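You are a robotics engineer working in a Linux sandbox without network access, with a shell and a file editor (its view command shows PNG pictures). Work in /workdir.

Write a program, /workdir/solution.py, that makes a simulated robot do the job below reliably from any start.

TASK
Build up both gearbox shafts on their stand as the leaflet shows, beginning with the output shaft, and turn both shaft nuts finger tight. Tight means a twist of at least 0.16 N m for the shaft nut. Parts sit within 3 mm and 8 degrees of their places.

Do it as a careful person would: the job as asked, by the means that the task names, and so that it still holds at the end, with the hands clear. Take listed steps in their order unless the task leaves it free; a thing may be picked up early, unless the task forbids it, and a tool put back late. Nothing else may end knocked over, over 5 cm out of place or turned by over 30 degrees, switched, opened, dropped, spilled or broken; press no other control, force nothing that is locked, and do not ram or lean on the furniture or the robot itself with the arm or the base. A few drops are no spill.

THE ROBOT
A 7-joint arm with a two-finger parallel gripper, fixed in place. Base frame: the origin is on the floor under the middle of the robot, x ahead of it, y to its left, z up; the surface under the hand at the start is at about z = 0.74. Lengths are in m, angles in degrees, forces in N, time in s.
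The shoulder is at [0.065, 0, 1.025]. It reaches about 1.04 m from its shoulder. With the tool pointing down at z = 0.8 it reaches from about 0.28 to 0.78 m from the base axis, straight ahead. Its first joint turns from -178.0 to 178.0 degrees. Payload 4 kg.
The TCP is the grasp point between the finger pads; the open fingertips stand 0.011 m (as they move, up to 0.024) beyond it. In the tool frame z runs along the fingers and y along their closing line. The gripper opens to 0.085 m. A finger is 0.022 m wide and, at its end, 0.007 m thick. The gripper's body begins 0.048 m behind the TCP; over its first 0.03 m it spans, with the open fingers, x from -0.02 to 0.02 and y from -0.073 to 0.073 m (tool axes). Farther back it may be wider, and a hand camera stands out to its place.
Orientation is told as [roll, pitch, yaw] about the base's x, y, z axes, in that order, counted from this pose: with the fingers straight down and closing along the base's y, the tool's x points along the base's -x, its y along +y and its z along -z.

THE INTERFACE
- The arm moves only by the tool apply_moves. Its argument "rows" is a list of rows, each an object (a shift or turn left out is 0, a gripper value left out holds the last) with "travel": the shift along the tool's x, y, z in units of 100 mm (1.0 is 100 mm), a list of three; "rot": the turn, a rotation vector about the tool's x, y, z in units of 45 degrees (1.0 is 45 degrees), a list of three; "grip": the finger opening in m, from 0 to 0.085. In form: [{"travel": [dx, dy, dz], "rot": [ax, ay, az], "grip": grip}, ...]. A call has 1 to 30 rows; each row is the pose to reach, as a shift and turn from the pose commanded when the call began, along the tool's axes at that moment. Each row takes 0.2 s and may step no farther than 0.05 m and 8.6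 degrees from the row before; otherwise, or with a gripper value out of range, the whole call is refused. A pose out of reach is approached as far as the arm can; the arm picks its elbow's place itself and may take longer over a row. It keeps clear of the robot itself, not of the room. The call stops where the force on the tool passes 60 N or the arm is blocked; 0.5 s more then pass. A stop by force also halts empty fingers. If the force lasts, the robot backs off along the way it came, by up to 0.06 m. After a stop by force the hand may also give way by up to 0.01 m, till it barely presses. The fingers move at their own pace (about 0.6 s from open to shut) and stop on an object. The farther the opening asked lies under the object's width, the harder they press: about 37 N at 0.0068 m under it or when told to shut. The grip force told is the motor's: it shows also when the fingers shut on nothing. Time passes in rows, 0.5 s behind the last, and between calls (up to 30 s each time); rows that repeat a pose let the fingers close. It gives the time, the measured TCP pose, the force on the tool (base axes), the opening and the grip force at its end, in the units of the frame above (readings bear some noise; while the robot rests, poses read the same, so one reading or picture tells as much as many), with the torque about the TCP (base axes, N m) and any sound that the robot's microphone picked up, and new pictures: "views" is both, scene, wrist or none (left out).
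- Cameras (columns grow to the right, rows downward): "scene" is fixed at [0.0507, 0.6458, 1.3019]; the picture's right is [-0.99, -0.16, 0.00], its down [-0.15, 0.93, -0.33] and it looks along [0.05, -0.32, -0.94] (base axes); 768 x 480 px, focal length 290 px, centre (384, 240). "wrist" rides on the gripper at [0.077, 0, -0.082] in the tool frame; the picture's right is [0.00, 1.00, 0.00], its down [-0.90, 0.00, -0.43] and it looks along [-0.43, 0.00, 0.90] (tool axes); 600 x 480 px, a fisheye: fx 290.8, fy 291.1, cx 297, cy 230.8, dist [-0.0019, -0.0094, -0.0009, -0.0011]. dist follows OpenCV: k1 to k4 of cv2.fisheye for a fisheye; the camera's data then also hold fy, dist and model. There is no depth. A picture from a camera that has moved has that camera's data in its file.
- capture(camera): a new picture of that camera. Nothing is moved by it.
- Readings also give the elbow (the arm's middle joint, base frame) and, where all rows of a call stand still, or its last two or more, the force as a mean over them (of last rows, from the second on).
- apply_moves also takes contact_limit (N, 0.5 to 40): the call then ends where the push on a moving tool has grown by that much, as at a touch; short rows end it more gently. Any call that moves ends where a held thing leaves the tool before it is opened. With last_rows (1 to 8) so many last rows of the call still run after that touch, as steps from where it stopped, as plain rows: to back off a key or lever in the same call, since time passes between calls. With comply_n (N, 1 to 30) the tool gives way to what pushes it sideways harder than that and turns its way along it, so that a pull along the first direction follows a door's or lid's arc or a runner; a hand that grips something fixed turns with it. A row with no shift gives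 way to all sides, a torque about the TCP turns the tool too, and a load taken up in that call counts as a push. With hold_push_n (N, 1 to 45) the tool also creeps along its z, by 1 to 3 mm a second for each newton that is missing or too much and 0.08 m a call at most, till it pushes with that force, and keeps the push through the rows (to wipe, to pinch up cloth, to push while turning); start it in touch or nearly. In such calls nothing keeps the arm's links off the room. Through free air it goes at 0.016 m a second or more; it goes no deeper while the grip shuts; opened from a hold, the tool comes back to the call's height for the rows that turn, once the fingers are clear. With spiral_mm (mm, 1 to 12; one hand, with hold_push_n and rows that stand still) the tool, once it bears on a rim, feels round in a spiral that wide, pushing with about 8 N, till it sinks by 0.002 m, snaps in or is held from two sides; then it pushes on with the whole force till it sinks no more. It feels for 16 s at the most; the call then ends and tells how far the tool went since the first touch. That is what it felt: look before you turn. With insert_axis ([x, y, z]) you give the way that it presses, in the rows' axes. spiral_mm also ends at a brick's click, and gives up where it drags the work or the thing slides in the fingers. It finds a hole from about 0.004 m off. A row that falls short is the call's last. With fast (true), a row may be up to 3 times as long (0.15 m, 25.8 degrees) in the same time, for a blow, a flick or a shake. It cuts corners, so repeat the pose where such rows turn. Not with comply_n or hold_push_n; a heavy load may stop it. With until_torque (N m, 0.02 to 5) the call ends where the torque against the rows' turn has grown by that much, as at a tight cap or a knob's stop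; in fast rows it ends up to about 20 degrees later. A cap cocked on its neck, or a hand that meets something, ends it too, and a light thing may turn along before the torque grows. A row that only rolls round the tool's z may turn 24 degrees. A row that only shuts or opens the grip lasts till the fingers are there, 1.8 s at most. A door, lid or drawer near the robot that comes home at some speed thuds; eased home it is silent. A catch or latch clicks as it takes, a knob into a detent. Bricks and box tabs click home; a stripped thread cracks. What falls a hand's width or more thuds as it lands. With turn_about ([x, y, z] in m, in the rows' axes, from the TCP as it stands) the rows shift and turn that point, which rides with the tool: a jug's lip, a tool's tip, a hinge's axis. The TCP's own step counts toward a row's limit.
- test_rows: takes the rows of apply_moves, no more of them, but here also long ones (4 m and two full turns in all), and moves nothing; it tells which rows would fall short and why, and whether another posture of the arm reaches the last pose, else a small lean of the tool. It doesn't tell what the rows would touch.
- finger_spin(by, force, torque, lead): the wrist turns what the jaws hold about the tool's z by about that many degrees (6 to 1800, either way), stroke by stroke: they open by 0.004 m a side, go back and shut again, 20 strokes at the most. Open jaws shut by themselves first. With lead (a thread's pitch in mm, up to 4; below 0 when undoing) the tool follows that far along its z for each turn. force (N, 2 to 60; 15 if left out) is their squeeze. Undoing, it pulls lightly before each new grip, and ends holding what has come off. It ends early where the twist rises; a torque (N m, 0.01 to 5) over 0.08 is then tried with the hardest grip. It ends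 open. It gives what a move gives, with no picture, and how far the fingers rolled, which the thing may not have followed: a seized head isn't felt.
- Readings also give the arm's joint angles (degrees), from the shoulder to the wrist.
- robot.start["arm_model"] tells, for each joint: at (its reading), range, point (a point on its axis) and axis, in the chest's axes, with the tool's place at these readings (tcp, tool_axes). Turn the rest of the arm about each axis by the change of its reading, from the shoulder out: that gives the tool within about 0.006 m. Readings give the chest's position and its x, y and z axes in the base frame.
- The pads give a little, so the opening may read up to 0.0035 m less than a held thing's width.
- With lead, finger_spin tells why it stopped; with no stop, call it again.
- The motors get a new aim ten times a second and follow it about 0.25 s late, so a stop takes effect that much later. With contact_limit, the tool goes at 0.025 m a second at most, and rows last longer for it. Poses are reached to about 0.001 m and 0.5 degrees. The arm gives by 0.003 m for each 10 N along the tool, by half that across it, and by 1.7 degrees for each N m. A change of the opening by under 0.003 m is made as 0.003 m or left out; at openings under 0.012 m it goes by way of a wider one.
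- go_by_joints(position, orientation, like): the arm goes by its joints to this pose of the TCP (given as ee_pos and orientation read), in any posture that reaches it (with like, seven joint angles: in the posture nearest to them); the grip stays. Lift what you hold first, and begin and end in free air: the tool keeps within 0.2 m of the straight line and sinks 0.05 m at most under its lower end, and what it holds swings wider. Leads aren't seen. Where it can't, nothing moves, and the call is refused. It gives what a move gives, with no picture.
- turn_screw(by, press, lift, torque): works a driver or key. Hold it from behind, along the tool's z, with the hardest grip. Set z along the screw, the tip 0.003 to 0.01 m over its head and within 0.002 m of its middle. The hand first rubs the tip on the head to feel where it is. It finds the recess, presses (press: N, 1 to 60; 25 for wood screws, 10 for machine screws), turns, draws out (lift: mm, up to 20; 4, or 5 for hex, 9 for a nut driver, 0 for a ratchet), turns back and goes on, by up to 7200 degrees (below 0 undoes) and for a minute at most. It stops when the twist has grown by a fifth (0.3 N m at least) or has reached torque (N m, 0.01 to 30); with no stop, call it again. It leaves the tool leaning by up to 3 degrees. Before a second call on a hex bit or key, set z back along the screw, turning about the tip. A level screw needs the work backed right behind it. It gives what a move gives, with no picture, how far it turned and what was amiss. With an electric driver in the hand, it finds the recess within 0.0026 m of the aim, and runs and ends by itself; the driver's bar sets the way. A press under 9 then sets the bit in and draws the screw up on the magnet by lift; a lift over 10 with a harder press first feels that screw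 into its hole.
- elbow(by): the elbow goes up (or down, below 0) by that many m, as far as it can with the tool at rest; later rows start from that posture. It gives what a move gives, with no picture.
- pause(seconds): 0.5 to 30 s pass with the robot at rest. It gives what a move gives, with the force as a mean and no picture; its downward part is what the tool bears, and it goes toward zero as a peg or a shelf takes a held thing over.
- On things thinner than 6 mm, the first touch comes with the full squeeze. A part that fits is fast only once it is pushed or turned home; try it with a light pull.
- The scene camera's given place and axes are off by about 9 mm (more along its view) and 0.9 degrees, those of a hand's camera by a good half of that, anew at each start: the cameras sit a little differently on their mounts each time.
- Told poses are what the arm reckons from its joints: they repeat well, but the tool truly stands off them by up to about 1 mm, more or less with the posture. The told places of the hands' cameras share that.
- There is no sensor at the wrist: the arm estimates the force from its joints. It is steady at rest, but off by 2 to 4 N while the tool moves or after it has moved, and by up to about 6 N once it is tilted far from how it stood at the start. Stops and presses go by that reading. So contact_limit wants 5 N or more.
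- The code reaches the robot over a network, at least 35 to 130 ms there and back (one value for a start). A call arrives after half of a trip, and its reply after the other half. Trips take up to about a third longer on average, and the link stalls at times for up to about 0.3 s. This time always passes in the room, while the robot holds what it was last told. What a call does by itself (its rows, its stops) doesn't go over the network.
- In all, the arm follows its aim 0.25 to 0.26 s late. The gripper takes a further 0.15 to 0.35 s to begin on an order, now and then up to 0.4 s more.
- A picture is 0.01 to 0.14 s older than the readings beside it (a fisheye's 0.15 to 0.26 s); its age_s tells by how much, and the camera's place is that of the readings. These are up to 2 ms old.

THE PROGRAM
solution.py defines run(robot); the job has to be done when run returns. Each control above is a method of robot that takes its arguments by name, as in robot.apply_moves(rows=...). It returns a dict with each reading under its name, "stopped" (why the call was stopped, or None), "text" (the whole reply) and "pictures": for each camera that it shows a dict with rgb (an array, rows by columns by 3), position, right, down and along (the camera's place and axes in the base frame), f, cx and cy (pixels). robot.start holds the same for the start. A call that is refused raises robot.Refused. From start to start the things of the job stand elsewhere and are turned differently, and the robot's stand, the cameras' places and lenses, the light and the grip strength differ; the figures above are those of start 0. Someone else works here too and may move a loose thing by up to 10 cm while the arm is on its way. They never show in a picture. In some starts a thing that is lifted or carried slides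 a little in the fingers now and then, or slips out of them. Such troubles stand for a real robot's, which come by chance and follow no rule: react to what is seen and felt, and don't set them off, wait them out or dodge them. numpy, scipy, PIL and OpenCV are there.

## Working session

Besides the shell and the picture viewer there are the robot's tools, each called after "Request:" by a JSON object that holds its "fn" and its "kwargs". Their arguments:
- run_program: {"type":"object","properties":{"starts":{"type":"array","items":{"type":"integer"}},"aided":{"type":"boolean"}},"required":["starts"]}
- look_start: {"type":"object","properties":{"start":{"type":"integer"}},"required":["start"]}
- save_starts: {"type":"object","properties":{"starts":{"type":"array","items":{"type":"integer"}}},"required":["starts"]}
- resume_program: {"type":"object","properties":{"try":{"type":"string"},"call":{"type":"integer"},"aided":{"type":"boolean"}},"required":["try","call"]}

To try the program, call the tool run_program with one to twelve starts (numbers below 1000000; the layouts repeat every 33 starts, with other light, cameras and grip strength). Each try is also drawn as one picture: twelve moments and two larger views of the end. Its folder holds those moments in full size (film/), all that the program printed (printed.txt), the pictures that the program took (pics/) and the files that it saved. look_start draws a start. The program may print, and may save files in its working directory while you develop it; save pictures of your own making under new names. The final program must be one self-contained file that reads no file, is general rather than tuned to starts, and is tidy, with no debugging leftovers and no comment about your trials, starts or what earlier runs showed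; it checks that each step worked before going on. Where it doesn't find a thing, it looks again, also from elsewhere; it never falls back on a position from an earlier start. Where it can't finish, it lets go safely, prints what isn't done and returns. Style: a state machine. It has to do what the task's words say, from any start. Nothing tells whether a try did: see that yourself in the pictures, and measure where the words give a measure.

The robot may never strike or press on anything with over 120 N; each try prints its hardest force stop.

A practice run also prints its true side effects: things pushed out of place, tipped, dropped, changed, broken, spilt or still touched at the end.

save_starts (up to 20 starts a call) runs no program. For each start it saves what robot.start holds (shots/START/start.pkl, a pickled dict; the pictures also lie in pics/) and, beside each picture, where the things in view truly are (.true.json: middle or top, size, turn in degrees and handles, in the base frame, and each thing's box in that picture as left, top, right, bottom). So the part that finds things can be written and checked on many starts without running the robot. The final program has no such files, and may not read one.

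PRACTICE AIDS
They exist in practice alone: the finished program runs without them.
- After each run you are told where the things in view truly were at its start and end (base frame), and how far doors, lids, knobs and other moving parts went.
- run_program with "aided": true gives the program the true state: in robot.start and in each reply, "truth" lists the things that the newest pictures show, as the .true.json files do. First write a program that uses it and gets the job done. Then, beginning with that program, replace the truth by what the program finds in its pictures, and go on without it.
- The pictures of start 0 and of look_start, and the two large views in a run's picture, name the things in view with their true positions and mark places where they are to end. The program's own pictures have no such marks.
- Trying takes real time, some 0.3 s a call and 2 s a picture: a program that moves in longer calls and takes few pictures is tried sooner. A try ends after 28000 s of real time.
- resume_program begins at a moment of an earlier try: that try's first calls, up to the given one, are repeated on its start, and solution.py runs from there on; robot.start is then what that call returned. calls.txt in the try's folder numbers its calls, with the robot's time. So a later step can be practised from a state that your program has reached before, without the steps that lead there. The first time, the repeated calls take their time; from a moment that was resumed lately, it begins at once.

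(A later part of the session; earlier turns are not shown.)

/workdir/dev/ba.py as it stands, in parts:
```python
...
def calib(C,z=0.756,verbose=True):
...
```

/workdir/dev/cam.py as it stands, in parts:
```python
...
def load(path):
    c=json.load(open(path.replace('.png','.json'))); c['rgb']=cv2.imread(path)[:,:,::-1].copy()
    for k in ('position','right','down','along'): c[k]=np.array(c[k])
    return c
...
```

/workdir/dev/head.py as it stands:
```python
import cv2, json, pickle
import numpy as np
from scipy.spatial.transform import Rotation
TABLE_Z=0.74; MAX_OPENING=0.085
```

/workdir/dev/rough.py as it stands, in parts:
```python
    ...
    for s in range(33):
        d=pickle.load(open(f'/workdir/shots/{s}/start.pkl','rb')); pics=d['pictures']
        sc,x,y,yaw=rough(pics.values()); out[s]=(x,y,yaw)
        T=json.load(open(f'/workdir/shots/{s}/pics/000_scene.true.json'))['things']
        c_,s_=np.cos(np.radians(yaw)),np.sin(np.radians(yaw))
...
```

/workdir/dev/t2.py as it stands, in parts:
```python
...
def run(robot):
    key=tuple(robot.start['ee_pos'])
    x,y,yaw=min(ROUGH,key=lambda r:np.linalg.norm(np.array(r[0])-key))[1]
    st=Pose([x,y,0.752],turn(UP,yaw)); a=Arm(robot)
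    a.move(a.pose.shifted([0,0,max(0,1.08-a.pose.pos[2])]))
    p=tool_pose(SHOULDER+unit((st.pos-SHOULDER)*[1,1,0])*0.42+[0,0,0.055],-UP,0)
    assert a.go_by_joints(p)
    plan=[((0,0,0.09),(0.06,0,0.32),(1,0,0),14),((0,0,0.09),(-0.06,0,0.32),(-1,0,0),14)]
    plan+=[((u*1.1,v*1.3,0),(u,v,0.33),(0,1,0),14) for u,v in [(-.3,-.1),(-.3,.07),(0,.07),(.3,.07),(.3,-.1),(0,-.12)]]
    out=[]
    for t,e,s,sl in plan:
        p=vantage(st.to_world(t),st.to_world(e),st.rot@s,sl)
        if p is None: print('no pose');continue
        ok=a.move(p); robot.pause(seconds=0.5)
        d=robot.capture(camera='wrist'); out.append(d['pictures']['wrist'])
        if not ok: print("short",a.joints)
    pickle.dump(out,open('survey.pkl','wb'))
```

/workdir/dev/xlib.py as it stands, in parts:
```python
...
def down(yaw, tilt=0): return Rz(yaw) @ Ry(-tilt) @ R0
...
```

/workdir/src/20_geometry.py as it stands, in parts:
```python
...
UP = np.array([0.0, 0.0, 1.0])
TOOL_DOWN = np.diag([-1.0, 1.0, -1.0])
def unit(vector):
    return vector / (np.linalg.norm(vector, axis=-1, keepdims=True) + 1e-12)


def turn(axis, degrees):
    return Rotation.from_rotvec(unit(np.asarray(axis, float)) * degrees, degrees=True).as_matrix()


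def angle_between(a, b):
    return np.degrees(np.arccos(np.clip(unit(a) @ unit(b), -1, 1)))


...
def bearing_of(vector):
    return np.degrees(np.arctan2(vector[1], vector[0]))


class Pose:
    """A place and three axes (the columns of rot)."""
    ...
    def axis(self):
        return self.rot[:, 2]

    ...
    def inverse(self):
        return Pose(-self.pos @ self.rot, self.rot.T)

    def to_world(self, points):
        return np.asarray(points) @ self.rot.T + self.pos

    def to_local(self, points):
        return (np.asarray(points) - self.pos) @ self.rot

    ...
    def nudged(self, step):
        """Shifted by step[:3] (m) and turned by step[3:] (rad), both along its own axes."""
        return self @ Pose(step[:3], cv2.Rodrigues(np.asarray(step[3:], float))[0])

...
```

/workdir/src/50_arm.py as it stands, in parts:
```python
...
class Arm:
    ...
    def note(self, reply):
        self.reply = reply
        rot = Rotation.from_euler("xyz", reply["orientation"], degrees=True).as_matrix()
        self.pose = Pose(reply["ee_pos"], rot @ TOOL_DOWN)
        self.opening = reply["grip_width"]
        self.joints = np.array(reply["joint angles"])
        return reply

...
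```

View /workdir/pics/m.png

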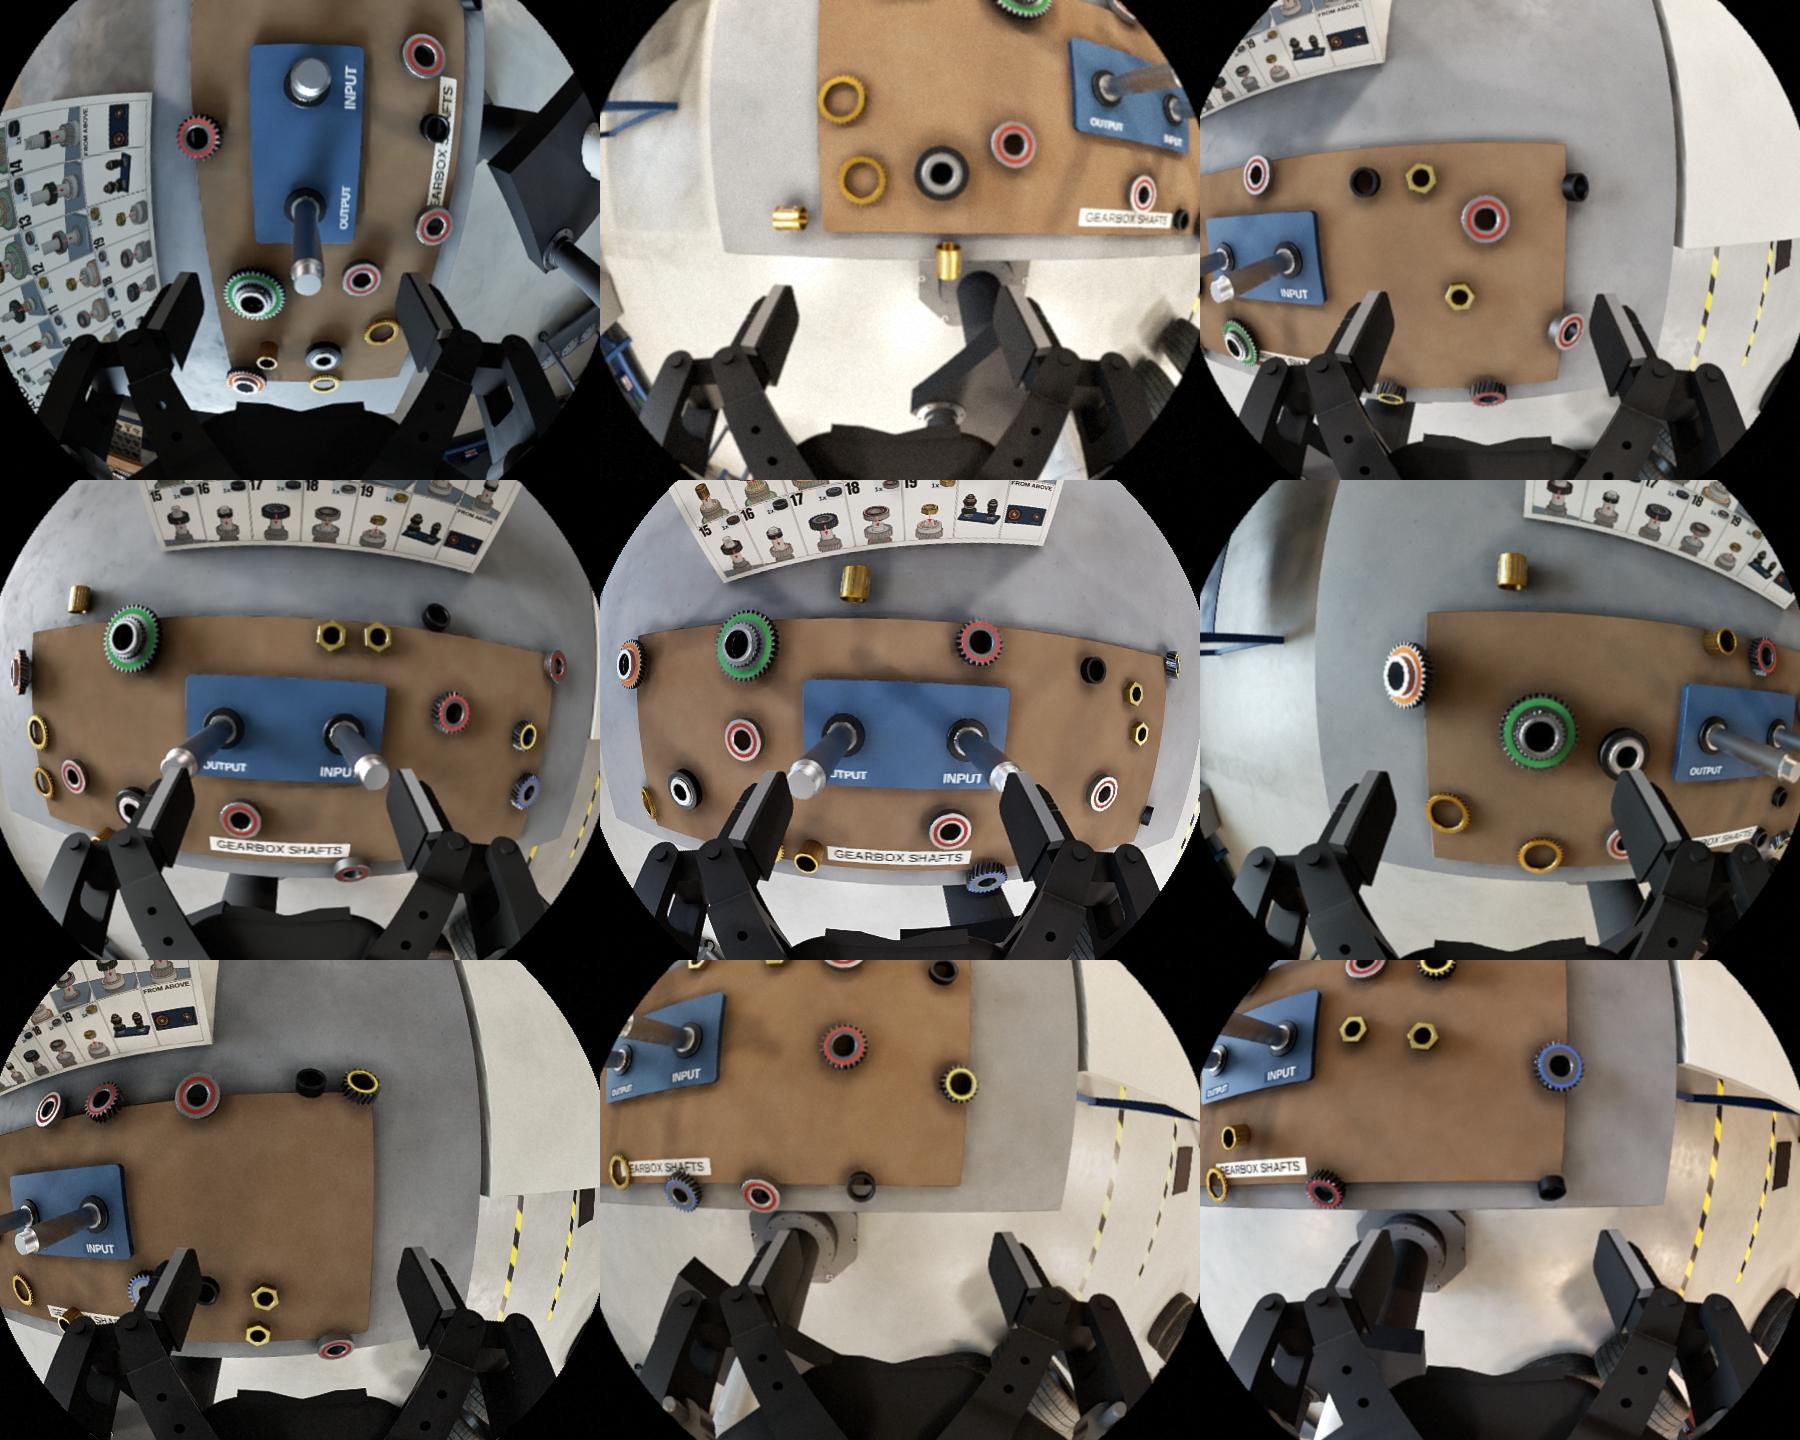

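```bash
cd /workdir; cat > dev/v0.py <<'E'
exec(open('/workdir/dev/head.py').read()); exec(open('/workdir/src/20_geometry.py').read())
class View:
    def __init__(self, picture, mount=Pose()):
        self.lens = {k: v for k, v in picture.items() if k != "rgb"}
        axes = np.stack([picture["right"], picture["down"], picture["along"]], 1)
        self.told = Pose(picture["position"], Rotation.from_matrix(axes).as_matrix())
        self.pose = self.told @ mount
        self.rgb = picture["rgb"]
        self.smooth = cv2.GaussianBlur(self.rgb.astype(np.float32),(0,0),0.6)
    def project(self, points):
        x, y, z = np.moveaxis(self.pose.to_local(points), -1, 0)
        lens = self.lens
        radius = np.hypot(x, y) + 1e-9
        angle = np.arctan2(radius, z)
        scale = angle * np.polyval([*lens["dist"][::-1], 1], angle**2) / radius
        return np.stack([lens["cx"] + lens["f"] * x * scale, lens["cy"] + lens["fy"] * y * scale], -1).astype(np.float32)
    def sample(self, image, points):
        uv=self.project(points)
        return cv2.remap(image, uv.reshape(len(uv),-1,2), None, cv2.INTER_LINEAR).reshape(*uv.shape[:-1],-1)
    def ok(self,points):
        uv=self.project(points); l=self.pose.to_local(points)
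        ax=np.degrees(np.arctan2(abs(l[:,0]),l[:,2])); ay=np.degrees(np.arctan2(l[:,1],l[:,2]))
        return (uv[:,1]>6)&(np.hypot(uv[:,0]-300,uv[:,1]-240)<285)&((ay<5)|((ax<14)&(ay<30)))
def search(view,P,T,reach,colour=None,toward=None):
    sight=P-view.pose.pos; dist=np.linalg.norm(sight,axis=1); m=unit(np.cross(sight,T))
    px=dist/view.lens['f']; s=np.arange(-reach-1,reach+1.01,0.5 if reach<6 else 1); ds=s[1]-s[0]
    pts=P[:,None,None]+px[:,None,None,None]*(m[:,None,None]*s[:,None,None]+T[:,None,None]*np.array([-1.5,0,1.5])[:,None])
    prof=view.sample(view.smooth,pts).mean(2); g=(prof[:,2:]-prof[:,:-2])/(2*ds)
    if colour is None: g=np.linalg.norm(g,axis=-1)
    else: g=np.maximum((g@colour)*np.sign((m*toward).sum(1))[:,None],0)
    s=s[2:-2]; c=g[:,1:-1]; pk=(c>=g[:,2:])&(c>=g[:,:-2])
    k=(c*pk*np.exp(-0.5*(s/reach*1.3)**2)).argmax(1); i=np.arange(len(k))
    a,b,c_=g[i,k],g[i,k+1],g[i,k+2]; off=s[k]+ds*np.clip(0.5*(a-c_)/(a-2*b+c_-1e-6),-.5,.5)
    return m,px,off,b*pk[i,k]
def rect(hu,hv,z,v0=0,cut=0.012,step=0.006):
    P=[];T=[];N=[]
    for sg in (-1,1):
        for u in np.arange(-hu+cut,hu-cut,step): P.append((u,v0+sg*hv,z));T.append((1,0,0));N.append((0,sg,0))
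        for v in np.arange(-hv+cut,hv-cut,step): P.append((sg*hu,v0+v,z));T.append((0,1,0));N.append((sg,0,0))
    return np.array(P,float),np.array(T,float),np.array(N,float)
def circ(u,r,z,n=36):
    a=np.arange(n)*2*np.pi/n; N=np.stack([np.cos(a),np.sin(a),0*a],1)
    return N*r+[u,0,z],np.cross(UP,N),N
G=dict(pu=.115,pv=.06,pz=.012,bu=.42,bv=.155,bo=-.03,s=.0675,cr=.023,cz=.018,sr=.0125,tr=.0095,t0=.160,t1=.150,bz=0)
def stand_edges(g,eye):
    E={}
    E['plate']=rect(.115,.06,0); E['plate']=(E['plate'][0]*[g['pu']/.115,g['pv']/.06,1]+[0,0,g['pz']],)+E['plate'][1:]
    b=rect(.42,.155,0,0,0.02,0.015); E['board']=(b[0]*[g['bu']/.42,g['bv']/.155,1]+[0,g['bo'],g['bz']],)+b[1:]
    for k,sg in enumerate((-1,1)):
        u=sg*g['s']; E['collar%d'%k]=circ(u,g['cr'],g['cz']); E['tip%d'%k]=circ(u,g['tr'],g['t%d'%k],24)
        d=(eye-[u,0,0])*[1,1,0]; D=np.linalg.norm(d); d/=D; c=min(g['sr']/D,1); sd=np.cross(UP,d)
        N=np.array([d*c+sd*np.sqrt(1-c*c)*q for q in (-1,1) for z in range(16)]); Z=np.tile(np.linspace(.03,.13,16),2)
        E['shaft%d'%k]=(N*g['sr']+[u,0,0]+Z[:,None]*UP,N*0+UP,N)
    return E
def measure(v,st,g,reach,only=None):
    eye=st.to_local(v.pose.pos); out={}
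    for name,(P,T,N) in stand_edges(g,eye).items():
        if only and name not in only: continue
        W=st.to_world(P); ok=v.ok(W)
        if not name.startswith('shaft') and reach<6: ok&=(unit(eye-P)*N).sum(1)<0.03
        if name.startswith('shaft'): ok&=np.linalg.norm((eye-P)[:,:2],axis=1)>0.05
        if not name.startswith(('shaft','tip')):
            for sg in (-1,1):
                t=np.linspace(0,1,30)[:,None,None]*((0.16-P[:,2])/(eye[2]-P[:,2]))[:,None]; Q=P+(eye-P)*t
                ok&=(np.hypot(Q[...,0]-sg*g['s'],Q[...,1])>0.015).all(0)
        if not ok.any(): continue
        col=np.array([-.7,0,.7]) if name=='plate' else None
        m,px,off,b=search(v,W[ok],T[ok]@st.rot.T,reach,col,-N[ok]@st.rot.T)
        out[name]=(ok,W[ok],m,px,off,b)
    return out
def calibrate(views,st,g,mount=Pose(),sched=(25,25,12,6,4,3,3,2,2)):
    for reach in sched:
        A=[];r=[];w=[]
        for v in views:
            v.pose=v.told@mount
            for name,(ok,W,m,px,off,b) in measure(v,st,g,reach,['plate'] if reach>6 else None).items():
                J=np.hstack([(m@st.rot)[:,:2],np.cross(W-st.pos,m)[:,2:],-m@v.pose.rot,-np.cross(W-v.pose.pos,m)@v.pose.rot])/px[:,None]
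                A.append(J);r.append(off);w.append(b**2/(b**2+36))
        A=np.vstack(A);r=np.hstack(r);w0=np.hstack(w); x=np.zeros(9)
        for sc in (reach,reach/2,reach/4,max(reach/8,.4),max(reach/8,.4)):
            w=w0/(1+((r-A@x)/sc)**2); x=np.linalg.solve(A.T@(A*w[:,None])+np.diag([1e3,1e3,10]+[1e5]*3+[3e4]*3),A.T@(w*r))
        st=st.nudged([x[0],x[1],0,0,0,x[2]]); mount=mount.nudged(x[3:])
    for v in views: v.pose=v.told@mount
    return st,mount,np.median(abs(r-A@x))
if __name__=='__main__':
    import glob
    rough=json.load(open('/workdir/dev/rough.json')); S={}
    for f in sorted(glob.glob('/workdir/data/survey_*.pkl')):
        s=int(f.split('_')[-1][:-4]); x,y,yaw=rough[str(s)]
        views=[View(p) for p in pickle.load(open(f,'rb'))]
        S[s]=[views,*calibrate(views,Pose([x,y,.752],turn(UP,yaw)),G)]
    keys=[k for k in G if k!='bz']
    for it in range(7):
        n=len(keys); H=np.zeros((n,n));gv=np.zeros(n)
        for s,(views,st,mount,_) in S.items():
            A=[];r=[];w=[]
            for v in views:
                eye=st.to_local(v.pose.pos); E0=stand_edges(G,eye); Ek=[stand_edges({**G,k:G[k]+1e-4},eye) for k in keys]
                for name,(ok,W,m,px,off,b) in measure(v,st,G,5 if it<3 else 2).items():
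                    Jg=np.stack([(((e[name][0]-E0[name][0])[ok]/1e-4)@st.rot.T*m).sum(1) for e in Ek],1)
                    A.append(np.hstack([Jg,(m@st.rot)[:,:2],np.cross(W-st.pos,m)[:,2:],-m@v.pose.rot,-np.cross(W-v.pose.pos,m)@v.pose.rot])/px[:,None]); r.append(off); w.append(b**2/(b**2+36)/(1+(off/(2 if it<3 else .7))**2))
            A=np.vstack(A);r=np.hstack(r);w=np.hstack(w); M=A.T@(A*w[:,None]); b=A.T@(w*r); K=M[:n,n:]@np.linalg.inv(M[n:,n:])
            H+=M[:n,:n]-K@M[n:,:n]; gv+=b[:n]-K@b[n:]
        d=np.linalg.solve(H,gv)
        for k,x in zip(keys,d): G[k]+=x
        for s in S: S[s][1:]=calibrate(S[s][0],S[s][1],G,S[s][2],(4,3,2,2))
    print({k:round(float(v)*1000,2) for k,v in G.items()})
    for s,(views,st,mount,e) in S.items():
        print(s,st.pos.round(4),round(bearing_of(st.rot[:,0]),2),(mount.pos*1000).round(1),Rotation.from_matrix(mount.rot).as_rotvec(degrees=True).round(2),round(e,2))
    pickle.dump({s:(x[1].pos,x[1].rot,x[2].pos,x[2].rot) for s,x in S.items()},open('/workdir/data/calib.pkl','wb'))
E
time python3 dev/v0.py
```

```text
{'pu': 115.0, 'pv': 59.97, 'pz': 11.49, 'bu': 418.38, 'bv': 158.91, 'bo': -29.84, 's': 67.96, 'cr': 23.86, 'cz': 17.05, 'sr': 12.26, 'tr': 10.49, 't0': 160.03, 't1': 148.67, 'bz': 0.0}
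0 [0.3796 0.413  0.752 ] -44.36 [-0.2  5.  -2.5] [ 0.39 -0.45 -0.06] 0.27
1 [0.5209 0.3114 0.752 ] -50.88 [-0.2 -0.9  0.5] [-0.05  0.13 -0.15] 0.31
13 [0.5705 0.2012 0.752 ] -93.91 [-0.9 -1.7  9.3] [ 0.09  0.3  -0.29] 0.23
17 [0.4664 0.4494 0.752 ] -49.02 [-2.6 -1.2 13.7] [-0.48 -0.15  0.21] 0.32
21 [0.3937 0.4393 0.752 ] -42.64 [-0.8 -1.7  2.1] [ 0.01 -0.04  0.26] 0.29
30 [0.4428 0.4224 0.752 ] -50.35 [ 0.4  3.7 -6.6] [-0.31 -0.03 -0.32] 0.26
31 [0.6308 0.1311 0.752 ] -84.98 [0.1 7.8 0.3] [ 0.09  0.53 -0.17] 0.27
4 [0.4925 0.3979 0.752 ] -51.02 [ 1.6 -3.2  2.1] [ 0.06  0.16 -0.38] 0.28
6 [0.4393 0.3232 0.752 ] -50.24 [ 0.9  0.9 -1.7] [-0.22  0.25 -0.1 ] 0.29
9 [0.4641 0.4298 0.752 ] -38.41 [ 1.8 -2.7 -0.9] [-0.23  0.53 -0.35] 0.25
real	0m16.752s
user	0m16.508s
sys	0m0.340s
```

```bash
cd /workdir; cat > src/30_camera.py <<'E'


# ---------------------------------------------------------------- pictures

def fingertip_reach(opening):
    """How far the fingertips stand beyond the TCP at an opening."""
    return np.sqrt(0.0571**2 - (0.0376 - (MAX_OPENING - opening) / 2) ** 2) - 0.032


def box_corners(x, y, z):
    return np.array(list(itertools.product(x, y, z)))


class View:
    """A picture with its camera; mount corrects the camera's told place."""

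    def __init__(self, picture, mount=Pose()):
        self.lens = {key: value for key, value in picture.items() if key != "rgb"}
        axes = np.stack([picture["right"], picture["down"], picture["along"]], 1)
        self.told = Pose(picture["position"], Rotation.from_matrix(axes).as_matrix())
        self.pose = self.told @ mount
        self.rgb = cv2.GaussianBlur(np.asarray(picture["rgb"], np.uint8), (0, 0), 0.6)
        self.clear = np.zeros(self.rgb.shape[:2], np.uint8)
        self.clear[4:-4, 4:-4] = 1
        if "dist" in self.lens:
            rows, columns = np.indices(self.clear.shape)
            self.clear[np.hypot(columns - self.lens["cx"], rows - self.lens["cy"]) > 288] = 0
        self.white = np.full(3, 128.0)
        self.vividness = 1.0

    def project(self, points):
        lens = self.lens
        x, y, z = np.moveaxis(self.pose.to_local(points), -1, 0)
        if "dist" in lens:
            radius = np.hypot(x, y) + 1e-9
            angle = np.minimum(np.arctan2(radius, z), 1.5)
            square, (k1, k2, k3, k4) = angle * angle, lens["dist"]
            scale = angle * (1 + square * (k1 + square * (k2 + square * (k3 + square * k4)))) / radius
        else:
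            scale = 1 / np.maximum(z, 1e-3)
        return np.stack([lens["cx"] + lens["f"] * x * scale,
                         lens["cy"] + lens.get("fy", lens["f"]) * y * scale], -1).astype(np.float32)

    def sample(self, image, points):
        pixels = self.project(points)
        if pixels.size == 0:
            return np.zeros(pixels.shape[:-1] + image.shape[2:], np.float32)
        values = cv2.remap(image, pixels.reshape(len(pixels), -1, 2), None, cv2.INTER_LINEAR)
        return values.reshape(pixels.shape[:-1] + image.shape[2:]).astype(np.float32)

    def shows(self, points):
        return self.sample(self.clear, points) > 0.5

    def hide(self, points):
        """Marks the part of the picture that a convex body covers."""
        cv2.fillConvexPoly(self.clear, cv2.convexHull(np.round(self.project(points)).astype(np.int32)), 0)

    def hide_hand(self, tool, opening):
        pad, tip = opening / 2, fingertip_reach(opening)
        for side in (-1, 1):
            finger = box_corners((-0.0125, 0.0125), (pad - 0.001, pad + 0.016), (tip - 0.04, tip + 0.002))
            knuckle = box_corners((-0.022, 0.022), (pad, pad + 0.034), (tip - 0.05, tip - 0.034))
            root = box_corners((-0.022, 0.022), (0.004, 0.075), (-0.09, -0.07))
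            palm = box_corners((-0.022, 0.022), (0, 0.04), (-0.08, -0.045))
            for body in (finger, np.vstack([knuckle, root]), palm):
                self.hide(tool.to_world(body * [1, side, 1]))

    def find_edges(self, points, tangents, tints, reach):
        """Looks across each model edge for the picture's edge, up to reach pixels away.

        A tint is the change of colour that is expected across the edge, or zero for any change.
        Gives the directions across (pixels per m), the offsets (pixels) and the edges' clarity (0 to 1).
        """
        sight = points - self.pose.pos
        pixel = np.linalg.norm(sight, axis=1, keepdims=True) / self.lens["f"]
        across = unit(np.cross(sight, tangents))
        offsets = np.arange(-reach - 2, reach + 3.0)
        probes = (points[:, None, None] + (across * pixel)[:, None, None] * offsets[:, None, None]
                  + (tangents * pixel)[:, None, None] * np.array([[-0.8], [0.8]]))
        colours = self.sample(self.rgb, probes).mean(2)
        change = (colours[:, 2:] - colours[:, :-2]) / 2
        slope = np.where(tints.any(1)[:, None], np.maximum((change * tints[:, None]).sum(2), 0),
                         np.linalg.norm(change, axis=2))
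        before, peak, after, offsets = slope[:, :-2], slope[:, 1:-1], slope[:, 2:], offsets[2:-2]
        height = peak * ((peak >= before) & (peak >= after))
        clarity = height / (height + 2 + 0.03 * colours[:, 2:-2].mean(2))
        best = np.arange(len(points)), (clarity**2 * np.exp(-(offsets / reach) ** 2 / 2)).argmax(1)
        fine = (before[best] - after[best]) / (before[best] - 2 * peak[best] + after[best] - 1e-6) / 2
        return across / pixel, offsets[best[1]] + np.clip(fine, -0.5, 0.5), clarity[best] ** 2


def robust_solve(slopes, offsets, weights, reach, damping):
    """The step that best explains the offsets, with strays weighed down."""
    step = np.zeros(slopes.shape[1])
    for spread in (reach, reach / 2, reach / 4, reach / 4):
        weighed = slopes * (weights / (1 + ((offsets - slopes @ step) / spread) ** 2))[:, None]
        step = np.linalg.solve(weighed.T @ slopes + np.diag(damping), weighed.T @ offsets)
    return step
E
cat > src/35_shapes.py <<'E'


# ---------------------------------------------------------------- the parts' shapes

TINTS = {"red": (0.8, -0.45, -0.35), "green": (-0.7, 0.7, 0.0), "orange": (0.7, 0.0, -0.7),
         "yellow": (0.35, 0.45, -0.8), "blue": (-0.7, 0.0, 0.7)}


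class Shape:
    """A part that is round (or six-sided) about its z, with its middle at the origin.

    The outline goes from the top of the bore outward and round, as corners of
    (radius in mm, height in mm, paint of the face that follows, how plain an edge the corner makes).
    The band is where the jaws take it: (width, lowest height, highest height) in mm.
    """

    def __init__(self, name, outline, band, either_way_up=False, hexagonal=False):
        self.name, self.either_way_up, self.hexagonal = name, either_way_up, hexagonal
        corners = np.array([corner[:2] for corner in outline]) / 1000
        self.bore, (self.radius, self.height) = corners[:, 0].min(), corners.max(0)
        self.corners = corners - [0, self.height / 2]
        self.paints = [corner[2] for corner in outline]
        self.width = band[0] / 1000
        self.band = np.array(band[1:]) / 1000 - self.height / 2
        if hexagonal:
            self.radius /= np.cos(np.pi / 6)
        self.section = np.zeros((200, 200), np.uint8)
        cv2.fillPoly(self.section, [np.round(self.corners * 4000 + [0, 100]).astype(np.int32)], 1)
        self.section = cv2.erode(self.section, np.ones((3, 3)))
        self.make_faces()
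        self.make_edges([corner[3] for corner in outline])

    def ring(self, radius, height, count):
        """Points round the axis with their outward directions."""
        angles = (np.arange(count) + 0.5) * 2 * np.pi / count
        facing = np.round(angles * 3 / np.pi) * np.pi / 3 if self.hexagonal and radius > 1.1 * self.bore else angles
        radii = radius / np.cos(angles - facing)
        return (np.stack([radii * np.cos(angles), radii * np.sin(angles), 0 * angles + height], 1),
                np.stack([np.cos(facing), np.sin(facing), 0 * angles], 1))

    def make_faces(self):
        rings = []
        for a, b, paint in zip(self.corners, np.roll(self.corners, -1, 0), self.paints):
            length, (run, rise) = np.linalg.norm(b - a), unit(b - a)
            count = int(np.ceil(length / 0.006))
            for share in (np.arange(count) + 0.5) / count:
                radius, height = a + (b - a) * share
                points, outward = self.ring(radius, height, 24)
                area = 2 * np.pi * radius / 24 * length / count
                rings.append((points, (UP * run - outward * rise) * area, [PAINTS.index(paint)] * 24))
        self.faces = [np.concatenate(column) for column in zip(*rings)]

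    def make_edges(self, weights):
        lines = []
        for i, (radius, height) in enumerate(self.corners):
            if weights[i]:
                points, outward = self.ring(radius, height, 36)
                tint = np.subtract(TINTS.get(self.paints[i], (0, 0, 0)), TINTS.get(self.paints[i - 1], (0, 0, 0)))
                lines.append((points, np.cross(UP, outward), outward, np.tile(tint, (36, 1)), np.full(36, weights[i])))
        if self.hexagonal:
            for angle, height in itertools.product(range(30, 360, 60), np.linspace(-0.3, 0.3, 4) * self.height):
                outward = turn(UP, angle)[:, 0]
                lines.append(([outward * self.radius + UP * height], [UP], [outward], [np.zeros(3)], [1.0]))
        self.edges = [np.concatenate(column) for column in zip(*lines)]

    def unhidden(self, points, eye):
        """Which of its own points the part leaves in sight of the eye."""
        steps = np.array([0.001, 0.002, 0.004, 0.0065, 0.009, 0.012, 0.015, 0.018, 0.022, 0.026, 0.03, 0.035, 0.04])
        x, y, z = np.moveaxis(points[:, None] + unit(eye - points)[:, None] * steps[:, None], -1, 0)
        radius = np.hypot(x, y)
        if self.hexagonal:
            flat = np.maximum(abs(x), abs(x) / 2 + abs(y) * np.sqrt(0.75))
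            radius = np.where(flat > self.bore + 0.001, flat, radius)
        rows, columns = np.clip(z * 4000 + 100.5, 0, 199), np.minimum(radius * 4000 + 0.5, 199)
        return ~self.section[rows.astype(int), columns.astype(int)].any(1)

    def faces_seen(self, eye):
        """Points on the faces that the eye sees, their seen areas and their paints."""
        points, normals, paints = self.faces
        areas = (normals * unit(eye - points)).sum(1)
        keep = np.flatnonzero(areas > 0)
        keep = keep[self.unhidden(points[keep], eye)]
        return points[keep], areas[keep], paints[keep]

    def edges_seen(self, eye):
        """Points on the edges that the eye sees, with tangents, tints and weights."""
        lines = [self.edges]
        distance = np.hypot(*eye[:2])
        if not self.hexagonal and distance > 2 * self.radius:
            low, high = self.band
            heights = np.arange(low + 0.002, high, 0.003)[:, None]
            for side in (-1, 1):
                outward = turn(UP, bearing_of(eye) + side * np.degrees(np.arccos(self.width / 2 / distance)))[:, 0]
                lines.append((outward * self.width / 2 + UP * heights, UP + 0 * heights, outward + 0 * heights,
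                              0 * UP * heights, np.full(len(heights), 0.1 if "teeth" in self.paints else 1.0)))
        points, tangents, outward, tints, weights = (np.concatenate(column) for column in zip(*lines))
        tints = tints * np.sign((np.cross(points - eye, tangents) * outward).sum(1, keepdims=True))
        keep = self.unhidden(points, eye)
        return points[keep], tangents[keep], tints[keep], weights[keep]

    def depth_below(self, pose):
        """How far the part reaches below its middle."""
        radii = self.corners[:, 0] * (1.07 if self.hexagonal else 1)
        return (radii * np.hypot(*pose.axis[:2]) - self.corners[:, 1] * pose.axis[2]).max()
E
cat > dev/geom.py <<'E'
import itertools,glob,sys
exec(open('/workdir/dev/head.py').read())
PAINTS=['red','green','orange','yellow','blue','brass','zinc','black','steel','teeth','bore','flank']
for f in ('20_geometry','30_camera','35_shapes'): exec(open(f'/workdir/src/{f}.py').read())
def pin(c,r): return [(13,18,'steel',.3),(r-7.6,18,c,1),(r-4.6,18,'teeth',1),(r-1.5,18,'teeth',0),(r-1.5,0,'steel',0),(13,0,'bore',0)]
O={'ball bearing':[(13,15,'steel',.3),(16.5,15,'red',1),(21.5,15,'steel',1),(26,15,'flank',.5),(26,0,'steel',.3),(13,0,'bore',0)],
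'needle bush':[(12.7,36,'brass',1),(15.8,36,'brass',1),(15.8,0,'brass',1),(12.7,0,'bore',0)],
'green ringed gear':[(16.2,36,'steel',.3),(20,36,'flank',.1),(20,31,'steel',0),(25,31,'teeth',.01),(25,18,'steel',0),(29,18,'green',1),(37,18,'teeth',1),(40.5,18,'teeth',0),(40.5,0,'steel',0),(16.2,0,'bore',0)],
'orange ringed gear':[(16.2,36,'steel',.3),(21,36,'flank',.3),(21,26,'steel',0),(25,26,'orange',1),(32,26,'teeth',1),(35.5,26,'teeth',0),(35.5,8,'steel',0),(20,8,'flank',0),(20,0,'steel',0),(16.2,0,'bore',0)],
'baulk ring':[(20.5,9,'brass',1),(26.5,9,'brass',1),(27,0,'brass',.5),(20.5,0,'brass',.5)],
'synchro hub':[(12.8,24,'steel',1),(20,24,'flank',1),(20,20,'black',0),(30,20,'black',1),(30,4,'black',1),(20,4,'flank',0),(20,0,'steel',0),(12.8,0,'bore',0)],
'spacer sleeve':[(12.8,16,'black',1),(17,16,'black',1),(17,0,'black',1),(12.8,0,'black',.5)],
'yellow ringed pinion':pin('yellow',22.5),'red ringed pinion':pin('red',26),'blue ringed pinion':pin('blue',29.5)}
B={'ball bearing':(52,0,15),'needle bush':(31.6,0,36),'green ringed gear':(52,18,31),'orange ringed gear':(42,26,36),'baulk ring':(56,0,9),'synchro hub':(60,4,20),'spacer sleeve':(34,0,16),'yellow ringed pinion':(45,0,18),'red ringed pinion':(52,0,18),'blue ringed pinion':(59,0,18)}
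SH={k:Shape(k,O[k],B[k]) for k in O}
CAL=pickle.load(open('/workdir/data/calib.pkl','rb'))
def load_views(s):
    st=Pose(*CAL[s][:2]); mount=Pose(*CAL[s][2:]); d=pickle.load(open(f'/workdir/shots/{s}/start.pkl','rb'))
    t0=Pose(d['ee_pos'],Rotation.from_euler('xyz',d['orientation'],degrees=True).as_matrix()@TOOL_DOWN); c2t=View(d['pictures']['wrist']).told.inverse()@t0
    V=[View(p,mount) for p in pickle.load(open(f'/workdir/data/survey_{s}.pkl','rb'))]
    for v in V: v.hide_hand(v.told@c2t,0.085)
    return st,V
def truth(s,st):
    out=[]
    for t in json.load(open(f'/workdir/shots/{s}/pics/000_scene.true.json'))['things']:
        u,v,_=st.to_local(t['centre']); v+=.03
        d=np.array([np.sign(u),0,0]) if abs(u)-.419>abs(v)-.159 else np.array([0,np.sign(v),0])
        out.append((t['name'],Pose(t['centre'],turn(np.cross(UP,st.rot@d),t['tilt'])),t['tilt']))
    return out
def rows(sh,pose,views,reach):
    A=[];r=[];w=[];L=[];M=[]
    for v in views:
        P,T,ti,we=sh.edges_seen(pose.to_local(v.pose.pos)); ok=v.shows(pose.to_world(P)); P=P[ok]
        m,off,cl=v.find_edges(pose.to_world(P),T[ok]@pose.rot.T,ti[ok],reach); m=m@pose.rot
        A.append(np.hstack([m,np.cross(P,m)]));r.append(off);w.append(cl*we[ok]);L.append(P)
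    return np.vstack(A),np.hstack(r),np.hstack(w),np.vstack(L)
if __name__=='__main__':
    items=[]
    for s in CAL:
        st,V=load_views(s)
        for v in V:
            for u in(-.068,.068): v.hide(st.to_world(box_corners((u-.014,u+.014),(-.014,.014),(.02,.165))))
        for n,p,t in truth(s,st):
            if t==0:
                p.pos[2]=.752+SH[n].height/2
                vs=[v for v in V if v.shows(p.to_world(SH[n].faces[0])).mean()>.8 and angle_between(v.pose.pos-p.pos,UP)<55]
                items.append([n,p,vs,p.pos.copy()])
    for it in range(8):
        for n in O:
            sh=SH[n]; K=len(O[n]); H=np.eye(2*K)*3e5; g=np.zeros(2*K)
            for I in items:
                if I[0]!=n or not I[2]: continue
                for reach in (3,2):
                    A,r,w,P=rows(sh,I[1],I[2],reach); x=robust_solve(A,r,w,reach,[1,1,1e14,1e12,1e12,1e12]); I[1]=I[1].nudged(x)
                r=r-A@x; w=w/(1+(r/.8)**2); rz=np.stack([np.hypot(P[:,0],P[:,1]),P[:,2]],1); J=np.zeros((len(r),2*K))
                for k in range(K):
                    on=np.linalg.norm(rz-sh.corners[k],axis=1)<1e-6; J[on,2*k]=(A[on,:2]*unit(P[on,:2])).sum(1); J[on,2*k+1]=A[on,2]
                H+=J.T@(J*w[:,None]); g+=J.T@(w*r)
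            d=np.linalg.solve(H,g).reshape(-1,2)*1.5
            sh.corners=sh.corners+d; sh.make_edges([c[3] for c in O[n]])
            if it==7:
                e=np.array([I[1].pos-I[3] for I in items if I[0]==n])[:,:2]*1000
                print(n,len(e),'err',np.abs(e).mean().round(2),np.abs(e).max().round(2),[(o[:2],tuple(((c+[0,sh.height/2])*1000).round(1).tolist())) for c,o in zip(sh.corners,O[n]) if o[3]])
E
time python3 dev/geom.py
```

```text
ball bearing 28 err 0.52 2.24 [((13, 15), (12.1, 13.9)), ((16.5, 15), (16.1, 15.0)), ((21.5, 15), (21.4, 14.9)), ((26, 15), (25.9, 13.5)), ((26, 0), (25.5, -0.5))]
needle bush 12 err 0.5 1.19 [((12.7, 36), (12.1, 36.0)), ((15.8, 36), (16.0, 35.2)), ((15.8, 0), (15.3, -0.2))]
green ringed gear 8 err 0.58 1.54 [((16.2, 36), (15.3, 35.6)), ((20, 36), (21.0, 36.4)), ((25, 31), (24.6, 30.5)), ((29, 18), (29.9, 20.3)), ((37, 18), (37.2, 20.6))]
orange ringed gear 5 err 0.77 1.64 [((16.2, 36), (15.4, 35.6)), ((21, 36), (22.1, 35.8)), ((25, 26), (24.8, 25.8)), ((32, 26), (32.2, 25.8))]
baulk ring 18 err 0.57 2.49 [((20.5, 9), (20.7, 7.3)), ((26.5, 9), (27.2, 8.3)), ((27, 0), (25.6, -5.0)), ((20.5, 0), (21.8, 0.2))]
synchro hub 8 err 0.45 1.29 [((12.8, 24), (12.2, 22.8)), ((20, 24), (20.9, 22.5)), ((30, 20), (30.0, 18.8)), ((30, 4), (29.6, 4.6))]
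spacer sleeve 12 err 0.52 1.38 [((12.8, 16), (12.7, 16.0)), ((17, 16), (17.0, 15.0)), ((17, 0), (15.9, 0.4)), ((12.8, 0), (12.9, 1.2))]
yellow ringed pinion 5 err 0.49 1.55 [((13, 18), (12.9, 17.8)), ((14.9, 18), (13.3, 18.8)), ((17.9, 18), (18.5, 18.1))]
red ringed pinion 7 err 0.63 1.44 [((13, 18), (12.4, 17.0)), ((18.4, 18), (17.2, 18.2)), ((21.4, 18), (21.9, 18.2))]
blue ringed pinion 7 err 0.49 1.33 [((13, 18), (12.4, 17.3)), ((21.9, 18), (20.7, 18.2)), ((24.9, 18), (25.6, 18.5))]
real	0m5.771s
user	0m5.767s
sys	0m0.244s
```

```bash
cd /workdir; ls; ls src dev data; wc -l src/* dev/*.py
```

```text
data
dev
pics
runs
shots
solution.py
src
start0
stats.py
data:
calib.pkl
survey_0.pkl
survey_1.pkl
survey_13.pkl
survey_17.pkl
survey_21.pkl
survey_30.pkl
survey_31.pkl
survey_4.pkl
survey_6.pkl
survey_9.pkl

dev:
ba.py
cam.py
geom.py
h0.npy
head.py
meas.py
rough.json
rough.py
rough_tab.py
t1.py
t2.py
v0.py
xlib.py

src:
20_geometry.py
30_camera.py
35_shapes.py
50_arm.py
   70 src/20_geometry.py
   98 src/30_camera.py
  104 src/35_shapes.py
  108 src/50_arm.py
   43 dev/ba.py
   28 dev/cam.py
   63 dev/geom.py
    4 dev/head.py
   22 dev/meas.py
   37 dev/rough.py
    1 dev/rough_tab.py
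   10 dev/t1.py
   26 dev/t2.py
  110 dev/v0.py
   33 dev/xlib.py
  757 total
```

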